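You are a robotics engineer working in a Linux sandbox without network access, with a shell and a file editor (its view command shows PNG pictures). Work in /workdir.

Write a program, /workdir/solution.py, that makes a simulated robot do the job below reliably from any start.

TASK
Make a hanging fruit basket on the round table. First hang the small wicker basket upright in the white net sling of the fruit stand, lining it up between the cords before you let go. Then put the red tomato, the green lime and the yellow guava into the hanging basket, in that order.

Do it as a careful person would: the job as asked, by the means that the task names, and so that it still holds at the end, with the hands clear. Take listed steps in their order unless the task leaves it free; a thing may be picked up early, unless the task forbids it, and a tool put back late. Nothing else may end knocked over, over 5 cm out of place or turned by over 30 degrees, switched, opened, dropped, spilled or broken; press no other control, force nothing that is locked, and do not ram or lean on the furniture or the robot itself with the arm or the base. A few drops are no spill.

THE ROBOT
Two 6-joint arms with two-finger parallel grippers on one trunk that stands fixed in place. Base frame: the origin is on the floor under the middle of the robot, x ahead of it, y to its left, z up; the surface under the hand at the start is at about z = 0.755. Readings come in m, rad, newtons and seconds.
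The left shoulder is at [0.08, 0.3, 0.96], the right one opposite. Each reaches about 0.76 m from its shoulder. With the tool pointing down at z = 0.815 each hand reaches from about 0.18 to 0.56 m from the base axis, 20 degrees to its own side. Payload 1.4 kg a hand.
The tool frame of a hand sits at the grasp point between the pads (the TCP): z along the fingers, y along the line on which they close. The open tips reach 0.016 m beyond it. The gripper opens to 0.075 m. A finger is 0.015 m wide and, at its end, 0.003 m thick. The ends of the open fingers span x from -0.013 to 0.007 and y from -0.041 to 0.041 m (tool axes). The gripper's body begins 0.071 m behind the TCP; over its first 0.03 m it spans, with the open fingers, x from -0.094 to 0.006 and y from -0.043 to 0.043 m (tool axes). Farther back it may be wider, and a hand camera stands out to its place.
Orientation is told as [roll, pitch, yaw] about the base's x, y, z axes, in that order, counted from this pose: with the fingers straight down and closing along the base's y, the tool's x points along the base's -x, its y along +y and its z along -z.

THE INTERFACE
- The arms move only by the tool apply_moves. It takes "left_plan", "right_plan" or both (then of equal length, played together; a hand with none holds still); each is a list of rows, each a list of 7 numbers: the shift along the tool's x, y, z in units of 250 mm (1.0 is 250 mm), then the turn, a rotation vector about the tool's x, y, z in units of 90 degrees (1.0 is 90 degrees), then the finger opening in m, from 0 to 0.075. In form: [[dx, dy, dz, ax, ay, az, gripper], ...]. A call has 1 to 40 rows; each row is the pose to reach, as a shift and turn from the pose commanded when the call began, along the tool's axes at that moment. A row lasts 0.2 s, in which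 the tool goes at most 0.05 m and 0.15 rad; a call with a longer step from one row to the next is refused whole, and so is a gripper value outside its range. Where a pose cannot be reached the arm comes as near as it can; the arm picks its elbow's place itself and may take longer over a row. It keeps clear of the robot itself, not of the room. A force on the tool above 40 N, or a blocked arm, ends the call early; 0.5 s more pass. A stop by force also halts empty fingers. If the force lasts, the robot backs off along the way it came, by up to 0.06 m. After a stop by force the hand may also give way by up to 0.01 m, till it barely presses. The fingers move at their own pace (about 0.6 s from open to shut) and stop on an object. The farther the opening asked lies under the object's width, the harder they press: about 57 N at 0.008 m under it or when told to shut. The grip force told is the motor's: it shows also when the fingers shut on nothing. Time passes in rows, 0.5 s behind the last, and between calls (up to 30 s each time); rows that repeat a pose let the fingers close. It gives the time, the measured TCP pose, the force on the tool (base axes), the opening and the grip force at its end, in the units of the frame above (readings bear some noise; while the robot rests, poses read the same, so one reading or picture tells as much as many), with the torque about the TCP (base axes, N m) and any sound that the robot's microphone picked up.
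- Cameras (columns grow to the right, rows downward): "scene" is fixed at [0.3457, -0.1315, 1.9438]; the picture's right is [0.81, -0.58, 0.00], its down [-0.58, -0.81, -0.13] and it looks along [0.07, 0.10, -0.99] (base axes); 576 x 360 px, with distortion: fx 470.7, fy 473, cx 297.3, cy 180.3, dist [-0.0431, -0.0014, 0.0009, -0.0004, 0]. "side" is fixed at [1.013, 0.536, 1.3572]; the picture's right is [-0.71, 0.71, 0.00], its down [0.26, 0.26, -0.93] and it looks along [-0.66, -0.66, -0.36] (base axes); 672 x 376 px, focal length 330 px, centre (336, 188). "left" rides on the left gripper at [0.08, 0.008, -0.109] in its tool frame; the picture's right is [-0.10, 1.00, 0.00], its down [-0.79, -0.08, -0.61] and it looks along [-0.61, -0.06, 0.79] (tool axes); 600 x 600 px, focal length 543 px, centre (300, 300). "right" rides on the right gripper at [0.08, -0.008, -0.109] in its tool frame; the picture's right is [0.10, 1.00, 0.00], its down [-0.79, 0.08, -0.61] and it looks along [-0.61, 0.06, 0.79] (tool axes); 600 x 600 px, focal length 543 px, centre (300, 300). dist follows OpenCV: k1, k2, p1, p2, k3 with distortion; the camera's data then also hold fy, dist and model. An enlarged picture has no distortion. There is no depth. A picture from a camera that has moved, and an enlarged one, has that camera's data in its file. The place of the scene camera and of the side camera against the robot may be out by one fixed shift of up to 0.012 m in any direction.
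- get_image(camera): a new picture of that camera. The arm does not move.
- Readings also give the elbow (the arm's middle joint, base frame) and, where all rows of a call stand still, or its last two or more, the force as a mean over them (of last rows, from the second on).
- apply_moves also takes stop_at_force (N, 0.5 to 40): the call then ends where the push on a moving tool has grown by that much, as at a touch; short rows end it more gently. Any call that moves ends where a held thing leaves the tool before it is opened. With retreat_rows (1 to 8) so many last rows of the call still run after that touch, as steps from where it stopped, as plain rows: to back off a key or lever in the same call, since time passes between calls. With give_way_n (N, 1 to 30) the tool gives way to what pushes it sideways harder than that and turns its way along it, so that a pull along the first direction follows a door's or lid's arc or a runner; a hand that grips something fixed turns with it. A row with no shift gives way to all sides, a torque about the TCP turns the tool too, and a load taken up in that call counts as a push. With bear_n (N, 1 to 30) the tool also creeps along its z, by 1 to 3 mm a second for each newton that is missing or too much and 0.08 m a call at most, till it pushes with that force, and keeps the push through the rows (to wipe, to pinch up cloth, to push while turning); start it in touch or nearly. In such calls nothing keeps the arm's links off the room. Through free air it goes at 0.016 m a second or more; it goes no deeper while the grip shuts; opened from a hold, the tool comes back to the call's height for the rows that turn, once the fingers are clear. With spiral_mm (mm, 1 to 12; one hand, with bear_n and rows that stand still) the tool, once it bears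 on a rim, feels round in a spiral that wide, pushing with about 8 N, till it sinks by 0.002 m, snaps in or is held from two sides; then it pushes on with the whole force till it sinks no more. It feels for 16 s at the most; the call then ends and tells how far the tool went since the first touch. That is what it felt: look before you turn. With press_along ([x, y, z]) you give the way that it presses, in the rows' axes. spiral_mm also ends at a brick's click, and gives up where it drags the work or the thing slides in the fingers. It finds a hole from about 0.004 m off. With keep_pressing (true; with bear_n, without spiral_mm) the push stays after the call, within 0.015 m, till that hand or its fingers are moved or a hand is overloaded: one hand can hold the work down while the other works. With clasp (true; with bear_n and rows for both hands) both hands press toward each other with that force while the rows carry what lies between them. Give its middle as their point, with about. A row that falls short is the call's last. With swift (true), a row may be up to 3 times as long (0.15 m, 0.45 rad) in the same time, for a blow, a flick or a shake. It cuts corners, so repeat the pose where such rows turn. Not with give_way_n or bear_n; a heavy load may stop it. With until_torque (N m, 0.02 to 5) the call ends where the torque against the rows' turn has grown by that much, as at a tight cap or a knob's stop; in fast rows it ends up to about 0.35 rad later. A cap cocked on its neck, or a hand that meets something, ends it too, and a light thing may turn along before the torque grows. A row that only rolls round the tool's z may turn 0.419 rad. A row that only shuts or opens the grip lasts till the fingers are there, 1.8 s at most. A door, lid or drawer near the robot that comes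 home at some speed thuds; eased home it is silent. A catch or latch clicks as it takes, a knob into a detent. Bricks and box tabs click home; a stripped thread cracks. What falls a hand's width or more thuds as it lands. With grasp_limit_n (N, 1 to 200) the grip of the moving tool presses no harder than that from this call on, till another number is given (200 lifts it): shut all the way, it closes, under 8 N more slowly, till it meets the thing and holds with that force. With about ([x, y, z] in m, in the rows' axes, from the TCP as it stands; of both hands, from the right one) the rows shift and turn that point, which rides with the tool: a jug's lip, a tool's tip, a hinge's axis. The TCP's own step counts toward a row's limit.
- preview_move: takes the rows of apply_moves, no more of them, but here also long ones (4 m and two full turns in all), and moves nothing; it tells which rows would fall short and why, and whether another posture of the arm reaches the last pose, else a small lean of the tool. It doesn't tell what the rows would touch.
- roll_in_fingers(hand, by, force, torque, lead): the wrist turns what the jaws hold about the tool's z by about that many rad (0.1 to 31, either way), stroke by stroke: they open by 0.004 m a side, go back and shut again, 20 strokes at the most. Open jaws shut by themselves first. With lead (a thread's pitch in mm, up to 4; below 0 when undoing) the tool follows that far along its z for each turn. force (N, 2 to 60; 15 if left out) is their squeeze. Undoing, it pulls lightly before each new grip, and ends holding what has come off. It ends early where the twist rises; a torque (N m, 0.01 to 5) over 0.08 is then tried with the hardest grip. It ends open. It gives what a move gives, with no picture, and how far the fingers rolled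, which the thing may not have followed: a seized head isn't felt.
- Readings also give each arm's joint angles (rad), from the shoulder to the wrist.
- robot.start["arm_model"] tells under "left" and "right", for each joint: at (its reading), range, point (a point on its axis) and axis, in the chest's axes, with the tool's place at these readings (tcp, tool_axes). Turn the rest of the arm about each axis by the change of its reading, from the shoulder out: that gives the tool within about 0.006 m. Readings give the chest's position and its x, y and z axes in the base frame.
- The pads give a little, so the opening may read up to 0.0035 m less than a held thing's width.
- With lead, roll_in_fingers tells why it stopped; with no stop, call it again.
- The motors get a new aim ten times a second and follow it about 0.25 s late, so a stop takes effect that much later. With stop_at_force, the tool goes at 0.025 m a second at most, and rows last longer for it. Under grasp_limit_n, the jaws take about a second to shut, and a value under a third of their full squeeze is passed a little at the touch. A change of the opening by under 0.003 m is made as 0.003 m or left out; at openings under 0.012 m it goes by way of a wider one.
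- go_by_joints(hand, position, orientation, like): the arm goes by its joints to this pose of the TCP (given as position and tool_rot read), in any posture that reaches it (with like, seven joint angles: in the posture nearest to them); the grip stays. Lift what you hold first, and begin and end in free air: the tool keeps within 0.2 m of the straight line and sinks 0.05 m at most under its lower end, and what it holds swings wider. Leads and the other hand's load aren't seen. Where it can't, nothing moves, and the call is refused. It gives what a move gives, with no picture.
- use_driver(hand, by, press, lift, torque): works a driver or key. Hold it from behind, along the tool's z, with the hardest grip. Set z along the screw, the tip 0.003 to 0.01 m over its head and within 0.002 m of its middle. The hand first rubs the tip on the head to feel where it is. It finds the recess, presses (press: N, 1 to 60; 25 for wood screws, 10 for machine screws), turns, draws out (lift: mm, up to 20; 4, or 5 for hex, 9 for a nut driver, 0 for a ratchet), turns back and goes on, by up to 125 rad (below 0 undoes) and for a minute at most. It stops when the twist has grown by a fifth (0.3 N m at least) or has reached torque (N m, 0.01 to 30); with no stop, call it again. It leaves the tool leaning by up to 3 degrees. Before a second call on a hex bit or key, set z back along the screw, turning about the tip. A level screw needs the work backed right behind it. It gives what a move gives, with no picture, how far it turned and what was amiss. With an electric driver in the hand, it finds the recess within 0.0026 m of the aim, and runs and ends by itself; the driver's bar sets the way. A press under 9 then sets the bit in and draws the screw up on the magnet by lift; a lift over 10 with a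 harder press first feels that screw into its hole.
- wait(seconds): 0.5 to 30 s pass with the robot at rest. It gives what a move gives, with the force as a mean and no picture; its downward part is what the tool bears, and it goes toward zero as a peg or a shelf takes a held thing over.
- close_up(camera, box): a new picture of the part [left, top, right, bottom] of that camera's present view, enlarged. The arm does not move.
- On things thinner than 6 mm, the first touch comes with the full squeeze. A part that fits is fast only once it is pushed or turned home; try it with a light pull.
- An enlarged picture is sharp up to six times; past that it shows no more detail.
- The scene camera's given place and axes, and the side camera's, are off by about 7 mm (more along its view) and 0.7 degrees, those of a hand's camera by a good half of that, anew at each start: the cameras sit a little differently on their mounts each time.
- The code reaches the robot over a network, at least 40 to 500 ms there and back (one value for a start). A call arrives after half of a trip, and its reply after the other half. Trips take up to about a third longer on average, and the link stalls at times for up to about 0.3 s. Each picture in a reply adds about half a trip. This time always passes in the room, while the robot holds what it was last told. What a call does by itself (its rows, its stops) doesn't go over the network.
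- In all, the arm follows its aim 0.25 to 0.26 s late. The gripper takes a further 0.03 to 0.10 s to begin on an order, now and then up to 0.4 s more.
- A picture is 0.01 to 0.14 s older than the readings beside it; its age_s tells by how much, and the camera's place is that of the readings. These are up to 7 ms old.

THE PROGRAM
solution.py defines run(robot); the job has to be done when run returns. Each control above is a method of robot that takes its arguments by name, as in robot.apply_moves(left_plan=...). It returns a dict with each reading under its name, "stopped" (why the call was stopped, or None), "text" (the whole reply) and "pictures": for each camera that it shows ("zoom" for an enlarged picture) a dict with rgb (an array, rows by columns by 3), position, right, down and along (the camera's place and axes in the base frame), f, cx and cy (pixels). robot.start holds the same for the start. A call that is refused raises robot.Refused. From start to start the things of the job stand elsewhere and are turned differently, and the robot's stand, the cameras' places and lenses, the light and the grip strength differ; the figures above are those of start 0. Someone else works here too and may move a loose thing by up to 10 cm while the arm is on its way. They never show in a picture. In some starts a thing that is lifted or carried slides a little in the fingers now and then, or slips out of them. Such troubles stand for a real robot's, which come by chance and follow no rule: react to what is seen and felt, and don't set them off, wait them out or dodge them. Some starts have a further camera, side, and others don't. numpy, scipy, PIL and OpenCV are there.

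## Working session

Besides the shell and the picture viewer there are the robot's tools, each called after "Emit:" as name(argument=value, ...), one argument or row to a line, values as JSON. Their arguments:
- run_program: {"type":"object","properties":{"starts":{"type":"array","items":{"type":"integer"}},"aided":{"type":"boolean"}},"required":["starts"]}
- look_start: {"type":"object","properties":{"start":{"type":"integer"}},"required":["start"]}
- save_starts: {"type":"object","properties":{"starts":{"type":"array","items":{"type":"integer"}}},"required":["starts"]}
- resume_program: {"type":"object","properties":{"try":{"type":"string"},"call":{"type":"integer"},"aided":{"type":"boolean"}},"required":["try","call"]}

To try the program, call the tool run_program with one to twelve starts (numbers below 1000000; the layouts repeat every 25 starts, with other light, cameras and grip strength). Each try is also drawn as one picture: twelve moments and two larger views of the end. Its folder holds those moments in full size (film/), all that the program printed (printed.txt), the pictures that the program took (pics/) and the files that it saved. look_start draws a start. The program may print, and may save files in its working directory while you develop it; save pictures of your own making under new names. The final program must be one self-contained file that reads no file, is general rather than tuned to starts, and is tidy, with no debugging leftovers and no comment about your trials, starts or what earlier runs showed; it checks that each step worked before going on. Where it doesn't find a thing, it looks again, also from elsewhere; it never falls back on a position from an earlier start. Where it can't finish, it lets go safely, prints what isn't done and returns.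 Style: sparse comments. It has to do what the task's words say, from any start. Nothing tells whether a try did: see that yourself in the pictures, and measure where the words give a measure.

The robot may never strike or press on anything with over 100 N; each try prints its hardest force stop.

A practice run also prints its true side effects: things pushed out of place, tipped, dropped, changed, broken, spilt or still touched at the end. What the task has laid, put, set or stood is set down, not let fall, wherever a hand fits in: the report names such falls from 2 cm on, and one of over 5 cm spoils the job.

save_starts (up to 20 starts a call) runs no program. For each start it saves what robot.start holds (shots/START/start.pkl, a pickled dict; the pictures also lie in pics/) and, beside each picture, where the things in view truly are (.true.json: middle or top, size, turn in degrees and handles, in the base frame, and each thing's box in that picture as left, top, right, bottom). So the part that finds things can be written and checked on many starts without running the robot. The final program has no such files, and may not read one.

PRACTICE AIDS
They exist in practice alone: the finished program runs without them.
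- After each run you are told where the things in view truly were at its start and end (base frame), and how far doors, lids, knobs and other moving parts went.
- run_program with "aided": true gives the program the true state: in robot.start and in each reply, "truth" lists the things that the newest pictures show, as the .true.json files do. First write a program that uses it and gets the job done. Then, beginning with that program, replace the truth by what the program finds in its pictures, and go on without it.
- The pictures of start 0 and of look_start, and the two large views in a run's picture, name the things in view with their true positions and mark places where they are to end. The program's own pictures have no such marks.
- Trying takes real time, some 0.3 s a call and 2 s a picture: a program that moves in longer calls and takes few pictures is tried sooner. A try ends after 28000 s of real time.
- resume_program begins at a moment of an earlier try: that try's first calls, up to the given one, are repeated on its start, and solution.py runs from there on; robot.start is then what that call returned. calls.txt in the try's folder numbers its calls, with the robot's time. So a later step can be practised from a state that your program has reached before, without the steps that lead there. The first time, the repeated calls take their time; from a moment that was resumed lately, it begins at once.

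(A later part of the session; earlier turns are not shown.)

```bash
cd /workdir && cat src/p3_find.py src/p4_arms.py
```

```text
# ---------------------------------------------------------------- finding things

# Lowest and highest hue in degrees, and lowest saturation.
COLOURS = {"tomato": (3, 21, 0.6), "lime": (62, 115, 0.42), "guava": (42, 68, 0.5), "basket": (24, 52, 0.4)}
BRIGHT = 0.25


def colour_map(view, name, bright=0.1):
    hue, saturation, value = cv2.split(view.hsv)
    low, high, vivid = COLOURS[name]
    within = np.min([(hue - low) / 4, (high - hue) / 4, (saturation - vivid) / 0.1, 2 * (value / bright - 1)], 0)
    return np.clip(within + 0.5, 0, 1) * view.free


def pale_map(view):
    _, saturation, value = cv2.split(view.hsv)
    return np.clip((0.33 - saturation) / 0.15, 0, 1) * (value > 0.25) * view.free


def best_apart(poses, score, count, least):
    """The best poses, none of which lies close to a better one."""
    poses, chosen = poses[np.argsort(-score)[:2000]], []
    while len(poses) and len(chosen) < count:
        chosen.append(poses[0])
        poses = poses[np.abs(poses - poses[0]).max((1, 2)) > least]
    return chosen


def mean_over(view, image, poses, points):
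    return np.concatenate([view.sample(image, view.project(apply(chunk, points))[0]).mean(1)
                           for chunk in np.array_split(poses, len(poses) // 8000 + 1)])


def stand_guesses(view):
    """Places on the table where pale cords and poles stand over a pale round base."""
    x, y = grid(np.arange(0.35, 0.8, 0.006), np.arange(-0.36, 0.3, 0.006))
    places, pale = frame(p=np.c_[x, y, np.full(len(x), STAND_Z)]), pale_map(view)
    base = np.vstack([ring(r, BASE_HEIGHT, n) for r, n in ((0.035, 5), (0.07, 12))])
    score = mean_over(view, pale, places, base) - mean_over(view, pale, places, ring(0.12, 0, 12))
    places = places[np.argsort(-score)[:700]]
    poses = (places[:, None] @ upright(np.zeros(3), rad(np.arange(0, 360, 4)))).reshape(-1, 4, 4)
    pixel = view.f / norm(view.eye - apply(places[0], SEAT))
    points, directions, radii = (part[::2] for part in stand_outline(view.eye))
    maps, score = view.edges(0.002 * pixel), []
    for chunk in np.array_split(poses, 20):
        pixels = view.project(apply(chunk, points))[0]
        across = unit(view.project(apply(chunk, points + 1e-3 * directions))[0] - pixels)[..., ::-1] * [-1, 1]
        facing = np.round(np.arctan2(across[..., 1], across[..., 0]) * 8 / np.pi).astype(int) % 8
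        sides = [np.clip(pixels + sign * pixel * radii[:, None] * across + 0.5, 0, view.size - 1).astype(int) for sign in (1, -1)]
        edge = sum(maps[facing, at[..., 1], at[..., 0]] for at in sides)
        score.append(edge.mean(1) + 0.2 * view.sample(pale, pixels).mean(1))
    return best_apart(poses, np.concatenate(score), 4, 0.1)


def basket_guesses(view):
    x, y = grid(np.arange(0.2, 0.8, 0.005), np.arange(-0.35, 0.48, 0.005))
    poses = upright(np.c_[x, y, np.full(len(x), TABLE_Z)], 0 * x)
    wicker = colour_map(view, "basket")
    inside = np.vstack([ring(r, RIM_Z, n) for r, n in ((0.025, 6), (0.05, 12), (0.074, 24))])
    score = mean_over(view, wicker, poses, inside) - mean_over(view, wicker, poses, ring(0.1, RIM_Z, 24))
    return best_apart(poses[score > 0.25], score[score > 0.25], 3, 0.04)


def closed_path(gain, stiffness):
    """For each row a column, along the smooth closed path that gains most."""
    rows, columns = gain.shape
    bend = stiffness * np.subtract.outer(np.arange(columns), np.arange(columns)) ** 2
    total, came_from = np.zeros(columns), []
    for row in np.tile(gain, (3, 1)):
        came_from.append((total - bend).argmax(1))
        total = (total - bend).max(1) + row
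    path = [total.argmax()]
    for step in came_from[:0:-1]:
        path.append(step[path[-1]])
    return np.array(path[::-1][rows:2 * rows])


def fruit_edge(view, name, place):
    """Rays along the edge of the smooth patch round the place, and how clear each is."""
    length, width = FRUIT[name]
    middle, depth = view.project(place)
    radii = np.exp(np.arange(-1.3, np.log(1.45 * length / width), 0.02))
    spokes = ring(width / 2 * view.f / depth, 0, 64)[:, None, :2]
    pixels = middle + spokes * radii[:, None]
    outer, inner = (np.log(view.sample(view.rgb, pixels + sign * 0.035 * spokes + sign * 0.7 * unit(spokes)) + 15) for sign in (1, -1))
    step = outer - inner
    contrast = norm(step - 0.6 * step.mean(2, keepdims=True), axis=2)
    shown = view.shows(pixels + 0.06 * spokes)
    edge = shown * contrast ** 2 / (contrast ** 2 + 0.16 ** 2)
    flesh = shown * (view.sample(colour_map(view, name), pixels) - 0.35)
    crossed = np.cumsum(edge ** 2 * (radii > 0.55) * radii, 1) * 0.1
    gain = np.where(shown, edge + np.minimum(contrast, 0.6), 1.1) + np.cumsum(flesh * radii, 1) * 0.08 - crossed
    path = closed_path(gain, 0.03)
    at = np.arange(64), path
    within = shown & (np.arange(len(radii)) < path[:, None] - 6)
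    coloured = (view.sample(colour_map(view, name, BRIGHT), pixels) * within).sum() / max(within.sum(), 1)
    return view.ray((pixels + 1.2 * unit(spokes))[at][shown[at]]), np.clip(4 * coloured - 1.6, 0, 1) * np.clip(2.5 * edge[at][shown[at]], 0, 1)


def fit_fruit(view, name, place, sure, axes):
    *diameters, taper = EGGS[name]
    rays, clear = fruit_edge(view, name, place)
    if len(rays) < 16:
        return frame(axes, place), 0.0
    slack = 0.0012 + 0.5 * norm(place - view.eye) / view.f

    def turned(state):
        return axes @ Rotation.from_euler("ZY", state[3:5]).as_matrix()

    def misses(state):
        squeeze = turned(state) * diameters[1] / diameters
        ways, middle = unit(rays @ squeeze), (state[:3] - view.eye) @ squeeze
        nearest = ways * (ways @ middle)[:, None] - middle
        along = unit(nearest)[:, 0]
        return (norm(nearest, axis=1) - diameters[1] / 2 * (state[5] + taper * along * (1 - along ** 2))) / slack

    def errors(state):
        forgiven = np.r_[misses(state), state[4] / 0.02]
        return np.r_[0.8 * np.sign(forgiven) * np.sqrt(np.log1p(forgiven ** 2)),
                     np.r_[state[:3] - place, np.sin(state[3])] / sure, (state[5] - 1) / 0.015]

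    starts = [(yaw, tilt) for yaw in np.arange(4) * np.pi / 2 for tilt in (0, 0.5)]
    state = min((least_squares(errors, [*place, *start, 1], x_scale=[0.01, 0.01, 0.01, 1, 1, 0.3], max_nfev=30)
                 for start in starts), key=lambda result: result.cost).x
    ways = unit(view.project(view.eye + rays)[0] - view.project(state[:3])[0])
    fitting = clear * (np.abs(misses(state)) < 1.7)
    all_round = 1 - norm(fitting @ ways) / max(fitting.sum(), 1)
    return frame(turned(state), state[:3]), fitting.sum() / max(len(rays), 32) * min(1, 1.4 * all_round)


def find_fruit(view, name, places, sure=(0.05, 0.05, 0.004, 99), axes=np.eye(3)):
    """Pose of the fruit (x along its length) near one of the places, and the share of its edge that fits."""
    length, width = FRUIT[name]
    colour, poses = colour_map(view, name, BRIGHT), frame(p=places)
    core, flesh, around = (ring(r, 0, 16) @ view.pose[:3, :3].T for r in (0.15 * width, 0.38 * width, 0.68 * length))
    score = mean_over(view, colour, poses, np.vstack([core, flesh])) - 0.6 * mean_over(view, colour, poses, around)
    found = [(frame(axes, places[0]), 0.0)]
    for seed in best_apart(poses[score > 0.25], score[score > 0.25], 3, 0.03):
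        pose, quality = fit_fruit(view, name, seed[:3, 3], sure, axes)
        found.append(fit_fruit(view, name, places[norm(places - pose[:3, 3], axis=1).argmin()], sure, axes))
        if found[-1][1] > 0.8:
            break
    return max(found, key=lambda result: result[1])


def table_places(name):
    x, y = grid(np.arange(0.15, 0.85, 0.005), np.arange(-0.42, 0.45, 0.005))
    return np.c_[x, y, np.full(len(x), TABLE_Z + FRUIT[name][1] / 2)]


# ---------------------------------------------------------------- the arms

UPPER_ARM, FOREARM, WRIST_LINK = 0.264, 0.2522, 0.074
LONGEST_REACH = UPPER_ARM + FOREARM - 0.01
TRUNK_EDGE = np.array([0.14, 0.85])
JOINT_LOW = np.array([-2.58, -1.53, 0.035, -1.535, 0.035, -2.06])
JOINT_HIGH = np.array([3.02, 2.06, 3.05, 1.535, 3.1, 2.06])
# Errors of the six joint readings and of the arm's place in the room: at first, and anew between two looks.
FIRST_DOUBT = np.diag(np.r_[rad([1.1, 1.3, 0.9, 2.2, 1.6, 1.6]), 0.014, 0.014, 0.005] ** 2)
FRESH_DOUBT = np.diag(np.r_[rad([0.3, 0.2, 0.2, 0.4, 0.4, 0.4]), 0.0015, 0.0015, 0.0015] ** 2)
HELD_WIDTH = {"basket": (0.003, 0.018), **{name: (0.6 * width, 0.6 * length + 0.4 * width + 0.006)
                                           for name, (length, width) in FRUIT.items()}}


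def posture(side, tool):
    """For tool poses: the joints' angles, axes and places, and the margin of reach."""
    sign = SIDES[side]
    x, y, z = np.moveaxis(tool[..., :3, :3], -1, 0)
    mount, wrist = np.array([0.06, 0.3 * sign, 0.96]), apply(tool, [-0.0435, 0, -0.1666])
    out = unit((wrist - mount) * [1, 1, 0])
    across = np.cross(UP, out)

    def in_plane(angle):
        return np.sin(angle)[..., None] * out + np.cos(angle)[..., None] * UP

    lean = np.arctan2((z * out).sum(-1), z[..., 2]) % (2 * np.pi)
    shoulder, fore_end = mount + 0.02 * out, wrist - WRIST_LINK * in_plane(lean)
    span = fore_end - shoulder
    reach = norm(span, axis=-1)
    bend = np.arccos(np.clip((reach ** 2 - UPPER_ARM ** 2 - FOREARM ** 2) / (2 * UPPER_ARM * FOREARM), -1, 1))
    lift = (np.arctan2((span * out).sum(-1), span[..., 2])
            - np.arctan2(FOREARM * np.sin(bend), UPPER_ARM + FOREARM * np.cos(bend)))
    swivel = in_plane(lean - np.pi / 2)
    angles = np.stack([-sign * np.arctan2(out[..., 1], out[..., 0]), lift, bend + 0.24, lean - lift - bend - 0.24,
                       np.pi / 2 + sign * np.arcsin(np.clip((z * across).sum(-1), -1, 1)),
                       -sign * np.arctan2((y * swivel).sum(-1), -(x * swivel).sum(-1))], -1)
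    axes = np.stack(np.broadcast_arrays(UP, across, across, across, swivel, z), -2)
    places = np.stack(np.broadcast_arrays(mount, shoulder, shoulder + UPPER_ARM * in_plane(lift), fore_end, wrist, wrist), -2)
    free = np.minimum(angles - JOINT_LOW, JOINT_HIGH - angles).min(-1)
    return angles, axes, places, np.minimum(LONGEST_REACH - reach, 0.1 * free)


def link_balls(axes, places):
    elbow, fore_end, wrist = (places[..., k, :] for k in (2, 3, 4))
    links = [(elbow, 0.085), (fore_end, 0.05), (wrist, 0.045), (wrist + 0.06 * axes[..., 4, :], 0.045)]
    links += [(elbow + share * (fore_end - elbow), 0.085 - 0.04 * share) for share in (0.35, 0.7)]
    return np.stack([balls(centre, radius) for centre, radius in links], -2)


def balls(centres, radius):
    centres = np.asarray(centres, float)
    return np.concatenate([centres, np.full(centres.shape[:-1] + (1,), radius)], -1)


def placed(T, shape):
    centres = apply(T, shape[:, :3])
    return np.concatenate([centres, np.broadcast_to(shape[:, 3:], centres.shape[:-1] + (1,))], -1)


def gripper_balls(opening):
    corners = np.vstack([finger(opening, sign, (0, 0.2, 0.4, 0.6, 0.8, 1)) for sign in (1, -1)]).reshape(-1, 4, 3)
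    return np.vstack([balls(corners.reshape(-1, 3), 0.001), balls((corners[:, 1] + corners[:, 3]) / 2, 0.001),
                      balls(list(itertools.product((-0.074, -0.044, -0.014), (-0.025, 0.025), [-0.08])), 0.027),
                      balls([[-0.0435, 0, -0.125]], 0.033), balls([[0.09, 0, -0.127]], 0.02),
                      balls([[0.015, 0, -0.13], [0.05, 0, -0.13]], 0.015)])


class Arm:
    """One arm. Poses are the room's; a Kalman filter tracks the errors that set the readings apart from them."""

    def __init__(self, robot, side):
        self.robot, self.side = robot, side
        self.errors, self.spread, self.known = np.zeros(9), FIRST_DOUBT, False
        self.read(robot.start)
        self.command, self.grip = self.reading, OPEN
        self.mount = inv(self.reading) @ View(robot.start["pictures"][side]).pose
        self.load = None  # the held thing's name and its pose in the hand
        self.way_out = None  # the last pose in free air, while the hand is close to something

    def read(self, reply):
        axes = Rotation.from_euler("xyz", reply[self.side + "_tool_rot"]).as_matrix() @ DOWNWARD
        self.reading, self.opening = frame(axes, reply[self.side + "_position"]), reply[self.side + "_opening"]

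    def levers(self, readings, point):
        """How each of the errors shifts and turns the hand at that point."""
        _, axes, places, _ = posture(self.side, readings)
        rows = np.concatenate([np.cross(axes, point[..., None, :] - places), axes], -1)
        rows = np.concatenate([rows, np.broadcast_to(np.eye(3, 6), rows.shape[:-2] + (3, 6))], -2)
        return np.swapaxes(rows, -1, -2)

    def amended(self, poses, readings, sign):
        twist = sign * self.levers(readings, readings[..., :3, 3]) @ self.errors
        return frame(turn(twist[..., 3:]) @ poses[..., :3, :3], poses[..., :3, 3] + twist[..., :3])

    @property
    def pose(self):
        return self.amended(self.reading, self.reading, 1)

    def as_read(self, poses):
        return self.amended(poses, self.amended(poses, poses, -1), -1)

    def doubt(self, pivot):
        levers = self.levers(self.reading, pivot)
        return levers @ (self.spread + 2 * FRESH_DOUBT) @ levers.T

    def correct(self, by, pivot, shift=3e-4, twist=1e-3):
        """Takes note that the hand stands elsewhere by this much, give or take shift and twist at the pivot."""
        target, before, spread = by @ self.pose, self.errors, self.spread + FRESH_DOUBT
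        levers = self.levers(self.reading, pivot)
        gain = spread @ levers.T @ inv(levers @ spread @ levers.T + doubt(pivot, shift, twist))
        for _ in range(3):
            left = target @ inv(self.pose)
            miss = np.r_[apply(left, pivot) - pivot, turn_of(left[:3, :3])]
            self.errors = before + gain @ (miss + levers @ (self.errors - before))
        self.spread, self.known = spread - gain @ levers @ spread, True

    def body(self, poses, opening):
        """Joint angles, the margin that reach and trunk leave, and the balls of gripper and links."""
        readings, gripper = self.as_read(poses), gripper_balls(opening)
        angles, axes, places, margin = posture(self.side, readings)
        own = placed(readings, gripper)
        trunk = norm(np.maximum(own[..., [0, 2]] - TRUNK_EDGE, 0), axis=-1) - own[..., 3] - 0.018
        links = link_balls(axes, places + (poses - readings)[..., None, :3, 3])
        return angles, np.minimum(margin, trunk.min(-1)), np.concatenate([placed(poses, gripper), links], -2)

    def holds(self, name):
        return HELD_WIDTH[name][0] < self.opening < HELD_WIDTH[name][1]

    def send(self, commands, **options):
        for start in range(0, len(commands), 40):
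            steps = inv(self.command) @ commands[start:start + 40]
            rows = np.c_[steps[:, :3, 3] / 0.25, turn_of(steps[:, :3, :3]) / (np.pi / 2), np.full(len(steps), self.grip)]
            reply = self.robot.apply_moves(**{self.side + "_plan": rows.tolist()}, **options)
            self.command = self.command @ steps[-1]
            self.read(reply)
            if reply["stopped"] or apart(self.command, self.reading)[0] > 0.035:
                self.command = self.reading
                raise Setback(f"the {self.side} arm was stopped: {reply['stopped'] or 'it fell short'}")
            if self.load and not self.holds(self.load[0]):
                raise Setback(f"the {self.load[0]} slipped from the fingers")

    def follow(self, poses, step):
        stops = [self.command, *(self.as_read(pose) for pose in poses)]
        self.send(np.concatenate([line(a, b, step, 4 * step) for a, b in itertools.pairwise(stops)]))

    def nudge(self, pose, step=0.015):
        """A short straight move that allows for how far the soft joints now rest from their command."""
        lag = np.clip((self.command - self.reading)[:3, 3], [-0.008, -0.008, -0.005], [0.008, 0.008, 0.016])
        sag = np.clip(turn_of(self.command[:3, :3] @ self.reading[:3, :3].T), -0.08, 0.08)
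        self.follow([frame(turn(sag) @ pose[:3, :3], pose[:3, 3] + lag)], step)

    def settle(self, pose, within=0.002, tries=3):
        for _ in range(tries):
            distance, angle = apart(pose, self.pose)
            if distance > within or angle > 10 * within:
                self.nudge(pose)

    def rest(self):
        self.read(self.robot.wait(seconds=1.0))

    def close(self, force):
        self.grip = 0.0
        for _ in range(4):
            before = self.opening
            self.send(np.array([self.command] * 3), grasp_limit_n=force)
            if abs(self.opening - before) < 0.001:
                break

    def open(self, opening):
        self.grip, self.load = min(opening, OPEN), None
        self.send(np.array([self.command] * 2))

    def leave(self):
        way_out, self.way_out = self.way_out, None
        if way_out is not None:
            self.nudge(way_out, 0.012)

    def look(self, *_):
        view = View(self.robot.get_image(camera=self.side)["pictures"][self.side])
        self.reading = view.pose @ inv(self.mount)
        view.pose = self.pose @ self.mount
        view.cover_gripper(self.pose, self.opening)
        return view

    def aimed_at(self, target, axes, distance, dip):
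        """Poses with these tool axes whose camera has the target that far off, dip above the picture's middle."""
        eye = self.mount[:3, 3] + np.multiply.outer(distance, self.mount[:3, :3] @ unit(np.array([0, -dip, 1])))
        return frame(axes, target - np.einsum("...ij,...j->...i", axes, eye))


class Camera:
    """A fixed camera, with the correction that brings it into line with the room."""

    def __init__(self, robot, name):
        self.robot, self.name = robot, name
        self.whole, self.fix, self.known = View(robot.start["pictures"][name]), np.eye(4), False

    def correct(self, by, _pivot):
        self.fix, self.known = by @ self.fix, True

    def doubt(self, pivot):
        return doubt(pivot, *((0.002, 0.002) if self.known else (0.014, 0.012)), self.whole.eye)

    def look(self, middle, radius):
        pixel, depth = self.whole.project(apply(inv(self.fix), middle))
        half = np.clip(radius * self.whole.f / depth, 30, self.whole.size[1] / 2) * self.whole.size / self.whole.size[1]
        pixel = np.clip(pixel, half, self.whole.size - half)
        reply = self.robot.close_up(camera=self.name, box=np.round(np.r_[pixel - half, pixel + half]).astype(int).tolist())
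        view = View(reply["pictures"]["zoom"])
        view.pose = self.fix @ view.pose
        return view
```

```bash
cd /workdir && cat src/p5_room.py src/p6_see.py
```

```text
# ---------------------------------------------------------------- keeping clear

def basket_balls(around, levels, radius):
    return balls(np.vstack([ring(r, z, around) for r, z in
                            np.linspace((FOOT_R - 0.005, 0.003), (RIM_R - 0.001, RIM_Z), levels)]), radius)


def fruit_balls(name):
    length, width = FRUIT[name]
    return balls(np.outer([-1, 0, 1], [(length - width) / 2, 0, 0]), width / 2)


def stand_balls():
    points, directions, radii = STAND_BARS
    bars = [np.c_[points + along * directions, radii] for along in (-0.006, 0, 0.006)]
    return np.vstack(bars + [balls(ring(r, 0.008, n), 0.01) for r, n in ((0.04, 12), (0.077, 40))])


SHAPES = {"stand": stand_balls(), "basket": basket_balls(72, 10, RIM_TUBE), **{name: fruit_balls(name) for name in FRUIT}}
LOADS = {**SHAPES, "basket": basket_balls(18, 3, 0.007)}
HEADROOM = 1.42


def gap(body, obstacle):
    """For each pose of a body, its least distance from the obstacle; both are made of balls."""
    distance, index = cKDTree(obstacle[:, :3]).query(body[..., :3], distance_upper_bound=0.25)
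    return (np.minimum(distance, 0.25) - np.append(obstacle[:, 3], 0)[index] - body[..., 3]).min(-1)


def best(scores, least, what):
    if np.max(scores, initial=-np.inf) < least:
        raise Setback(f"no room to {what}")
    return int(np.argmax(scores))


def loaded(body, poses, load):
    return np.concatenate([body, placed(poses @ load[1], LOADS[load[0]])], -2) if load else body


class Room:
    """Where the things and the arms are, and the ways between them."""

    def __init__(self, arms):
        self.arms, self.things = arms, {}

    def other(self, arm):
        return next(other for other in self.arms if other is not arm)

    def gaps(self, arm, poses, opening, load=None):
        """For tool poses: joint angles, the margin of reach, and the least distance from each thing."""
        joints, margin, body = arm.body(poses, opening)
        body, other = loaded(body, poses, load), self.other(arm)
        found = {name: gap(body, placed(pose, SHAPES[name])) for name, pose in self.things.items()}
        found["arm"] = gap(body, loaded(other.body(other.pose, OPEN)[2], other.pose, other.load)) - 0.03
        found["table"] = (body[..., 2] - body[..., 3]).min(-1) - TABLE_Z
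        found["lamp"] = HEADROOM - np.where(body[..., 0] > 0.35, body[..., 2] + body[..., 3], 0).max(-1)
        return joints, margin, found

    def clearance(self, arm, poses, opening, load=None, **allowed):
        """The least gap, with so much added to those that may be narrow; far below zero where out of reach."""
        reachable = arm.body(poses, opening)[1] > 0.003
        result = np.full(len(poses), -1.0)
        if reachable.any():
            _, margin, gaps = self.gaps(arm, poses[reachable], opening, load)
            result[reachable] = np.min([0.015 + margin] + [value + allowed.get(name, 0) for name, value in gaps.items()], 0)
        return result

    def route(self, arm, goal):
        """Stops on a way to the goal that keeps wide of everything, as far as its two ends allow."""
        def judge(vias):
            stops = [arm.pose, *vias, goal]
            path = np.concatenate([[arm.pose]] + [line(a, b, 0.02, 0.1) for a, b in itertools.pairwise(stops)])
            joints, margin, gaps = self.gaps(arm, path, max(arm.grip, arm.opening), arm.load)
            gaps["table"] = 0.01 + 0.3 * gaps["table"]
            gaps["reach"] = 0.02 + 2 * margin
            room = np.array(list(gaps.values()))
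            steps = np.arange(len(path))
            wanted = np.minimum(room[:, :1] + 0.004 * steps, room[:, -1:] + 0.004 * steps[::-1]).clip(None, 0.04)
            strides = np.abs(np.diff(joints, axis=0)).max(1)
            cost = strides.sum() + 0.02 * len(path) + 3000 * (np.maximum(wanted - room, 0) ** 2).sum()
            safe = (room > np.minimum(room[:, [0, -1]].min(1, keepdims=True) - 0.004, 0.015)).all() and strides.max() < 0.6
            return cost + 50 * (not safe), safe, (room > wanted - 0.006).all()

        random = np.random.default_rng(0)
        vias, (cost, safe, wide) = [], judge([])
        thirds = line(arm.pose, goal, 1e-3, 1e-2)
        thirds = thirds[[len(thirds) // 3, 2 * len(thirds) // 3]]
        for attempt in range(600):
            if safe and (wide or attempt > 150):
                return vias + [goal]
            fresh = not vias or attempt % 3 == 0 and (attempt < 60 or not safe)
            size = random.uniform(0.02, 0.12) if fresh else random.uniform(0.005, 0.04)
            common = random.standard_normal(6) + [0, 0, 0.7 * fresh, 0, 0, 0]
            trial = [nudged(via, (common + 0.6 * random.standard_normal(6)) * size * [1, 1, 1, 2, 2, 2], via[:3, 3])
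                     for via in (thirds if fresh else vias)]
            verdict = judge(trial)
            if verdict[0] < cost:
                vias, (cost, safe, wide) = trial, verdict
        raise Setback(f"no clear way for the {arm.side} arm")

    def travel(self, arm, goal):
        arm.follow(self.route(arm, goal), 0.022 if arm.load else 0.032)

    def park(self, arm):
        home = frame(aim(0.0, rad(35)), [0.36, 0.37 * SIDES[arm.side], 1.02])
        if apart(home, arm.pose)[0] > 0.04:
            self.travel(arm, home)

    def face(self, arm, target, distance, heading=None, pitch=0.2, dip=0.3):
        """Takes the hand's camera to where it has the target in the free part of its picture."""
        if heading is None:
            heading = np.arctan2(target[1] - 0.3 * SIDES[arm.side], target[0] - 0.06)
        swings, pitches, far = grid(rad(np.arange(-70, 71, 10)), rad(np.arange(10, 66, 5)), [0.88, 1, 1.12, 1.25])
        poses = arm.aimed_at(target, aim(heading + swings, pitches), far * distance, dip)
        room = self.clearance(arm, poses, max(arm.grip, arm.opening), arm.load, table=-0.02).clip(None, 0.035)
        score = room - 0.01 * np.abs(swings) - 0.008 * np.abs(pitches - pitch) - 0.02 * np.abs(far - 1)
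        pose = poses[best(score, 0, "look")]
        if max(apart(pose, arm.pose) / np.array([0.025, 0.15])) > 1:
            self.travel(arm, pose)


# ---------------------------------------------------------------- keeping track of the things

STAND_MIDDLE, BASKET_MIDDLE = np.array([0.085, 0, 0.22]), np.array([0, 0, 0.035])
CLEAR_FIT, GOOD_FIT, CLEAR_FRUIT = 0.14, 0.22, 0.72


def levelled(pose, z):
    return upright([*pose[:2, 3], z], yaw_of(pose))


class Survey(Room):
    def __init__(self, robot):
        super().__init__([Arm(robot, side) for side in SIDES])
        self.cameras = [Camera(robot, name) for name in ("scene", "side") if name in robot.start["pictures"]]

    @property
    def seat(self):
        return self.things["stand"] @ frame(p=SEAT)

    def aloft(self, name):
        return name in self.things and self.things[name][2, 3] > self.seat[2, 3] - 0.05

    def views(self, middle, radius):
        """Pictures of a part of the room: from the fixed cameras, again with the arms away, then from the hands."""
        for camera in self.cameras:
            yield camera, camera.look(middle, radius)
        idle = [arm for arm in self.arms if not arm.load]
        for arm in idle:
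            self.park(arm)
        for camera in self.cameras:
            yield camera, camera.look(middle, radius)
        for arm in idle:
            for target in (middle, middle + [-0.05, 0.15 * SIDES[arm.side], 0]):
                with contextlib.suppress(Setback):
                    self.face(arm, target, 0.3 + 0.5 * radius)
                    yield arm, arm.look()
            self.park(arm)

    def locate_stand(self):
        known = self.things.get("stand")
        middle, radius = (np.array([0.55, -0.05, 0.93]), 0.33) if known is None else (apply(known, STAND_MIDDLE), 0.24)
        for camera, view in self.views(middle, radius):
            fits = []
            for guess in stand_guesses(view)[:2] + ([] if known is None else [known]):
                pivot = apply(guess, STAND_MIDDLE)
                spread = camera.doubt(pivot) + doubt(pivot, [0.006, 0.006, 0], [0, 0, 0.04])
                fits.append(fit([view], stand_outline, guess, pivot, spread))
            seen, quality = max(fits, key=lambda result: result[1])
            if quality > CLEAR_FIT:
                self.things["stand"] = levelled(seen, STAND_Z)
                if not camera.known:
                    camera.correct(self.things["stand"] @ inv(seen), pivot)
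                return
        raise Setback("the stand is not to be seen")

    def align(self, camera):
        """Corrects a camera's or a hand's place by the stand in its picture; tells whether that showed."""
        stand = self.things["stand"]
        pivot = apply(stand, STAND_MIDDLE)
        view = camera.look(pivot, 0.19)
        for wide in (1, 4):
            spread = wide * camera.doubt(pivot) + doubt(pivot, 0.002, 0.005)
            seen, quality = fit([view], stand_outline, stand, pivot, spread)
            if quality > CLEAR_FIT:
                camera.correct(stand @ inv(seen), pivot)
                return True
        return False

    def face_sling(self, arm, distance=0.4):
        across = yaw_of(self.things["stand"]) % np.pi - np.pi / 2
        self.face(arm, apply(self.seat, [-0.01, 0, 0.025]), distance, across if arm.side == "right" else None)

    def watch(self, arm):
        """Points the hand's camera at the sling and corrects the hand's place by what it shows."""
        for distance in (0.4, 0.36, 0.46):
            self.face_sling(arm, distance)
            if self.align(arm):
                return
            self.locate_stand()
        raise Setback(f"the {arm.side} hand does not see the stand")

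    def sling_views(self, watchers):
        """Pictures of the sling from all sides; they also tell whether the stand has shifted."""
        stand = self.things["stand"]
        pivot = apply(stand, STAND_MIDDLE)
        views = [camera.look(pivot, 0.19) for camera in self.cameras + watchers if camera.known]
        seen, quality = fit(views, stand_outline, stand, pivot, doubt(pivot, [0.003, 0.003, 3e-4], [1e-3, 1e-3, 0.01]))
        if quality < CLEAR_FIT:
            self.locate_stand()
            raise Setback("the stand is not where it was")
        self.things["stand"] = levelled(seen, STAND_Z)
        return views

    def measure_basket(self, views, guess):
        """The basket's pose near the guess; None if it does not show there."""
        pivot, fits = apply(guess, BASKET_MIDDLE), []
        for shift, twist, samples in ((0.005, 0.05, 20000), (0.014, 0.16, 100000)):
            fits.append(fit(views, basket_outline, guess, pivot, doubt(pivot, shift, [twist, twist, 0.01]), samples))
            if fits[-1][1] > GOOD_FIT:
                break
        seen, quality = max(fits, key=lambda result: result[1])
        return seen if quality > CLEAR_FIT else None

    def locate_basket(self):
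        for camera, view in self.views(np.array([0.5, 0.1, 0.8]), 0.33):
            for guess in basket_guesses(view)[:2]:
                pivot = apply(guess, BASKET_MIDDLE)
                seen, quality = fit([view], basket_outline, guess, pivot, camera.doubt(pivot) + doubt(pivot, [0.007, 0.007, 0.002], 0.01))
                if quality > CLEAR_FIT:
                    self.things["basket"] = levelled(seen, TABLE_Z)
                    return
        raise Setback("the basket is not to be seen")

    def spot_fruit(self, view, names):
        """Takes note of those fruits that the picture shows on the table, and gives their names."""
        if "basket" in self.things:
            view.cover(apply(self.things["basket"], np.vstack([ring(RIM_R + RIM_TUBE, RIM_Z, 24), ring(FOOT_R, 0, 24)])), 2)
        found = []
        for name in names:
            pose, quality = find_fruit(view, name, table_places(name))
            if quality > CLEAR_FRUIT:
                self.things[name] = levelled(pose, TABLE_Z + FRUIT[name][1] / 2)
                found.append(name)
        return found

    def locate_fruit(self, name):
        for _, view in self.views(np.array([0.45, 0.0, 0.78]), 0.33):
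            if self.spot_fruit(view, [name]):
                return
        raise Setback(f"the {name} is not to be seen")

    def look_inside(self, names):
        """Takes note of those fruits that show in the hanging basket, and gives their names."""
        basket, found = self.things["basket"], []
        view = self.cameras[0].look(apply(basket, BASKET_MIDDLE), 0.11)
        for name in names:
            pose, quality = find_fruit(view, name, apply(basket, patch(0.055, 0.003, FLOOR_Z + FRUIT[name][1] / 2)))
            if quality > (0.5 if self.aloft(name) else CLEAR_FRUIT):
                self.things[name] = pose
                found.append(name)
        return found

    def regard_lying(self, arm, name, reach):
        """Finds the fruit under the hand, and corrects the hand's place by it."""
        expected = [*self.things[name][:2, 3], TABLE_Z + FRUIT[name][1] / 2]
        seen, quality = find_fruit(arm.look(), name, expected + patch(reach, 0.004), (0.05, 0.05, 0.01, 99))
        if quality < CLEAR_FRUIT:
            del self.things[name]
            raise Setback(f"the {name} is not where it was")
        in_hand, miss = inv(arm.pose) @ seen, expected - seen[:3, 3]
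        moved = norm(miss[:2]) > 0.028
        arm.correct(frame(p=miss), seen[:3, 3], [1, 1, 0.003] if moved else [0.004, 0.004, 0.003], 9)
        self.things[name] = arm.pose @ in_hand

    def regard_held(self, arm):
        """Sees whether the fruit has slid in the fingers. Gives the picture, with the fruit masked."""
        name, in_hand = arm.load
        view, expected = arm.look(), arm.pose @ in_hand
        down = view.pose[:3, 1]
        places = expected[:3, 3] + np.outer(np.arange(-0.021, 0.022, 0.003), down)
        seen, quality = find_fruit(view, name, places, (0.003, 0.003, 0.003, 0.15), expected[:3, :3])
        slid = (seen - expected)[:3, 3] @ down
        if quality > 0.6 and abs(slid) > 0.008:
            arm.load = name, inv(arm.pose) @ shifted(expected, (slid - 0.003 * np.sign(slid)) * down)
        fruit = placed(arm.pose @ arm.load[1], SHAPES[name])
        view.cover(np.vstack([ball[:3] + ring(ball[3], 0, 16) @ view.pose[:3, :3].T for ball in fruit]), 8)
        return view
```

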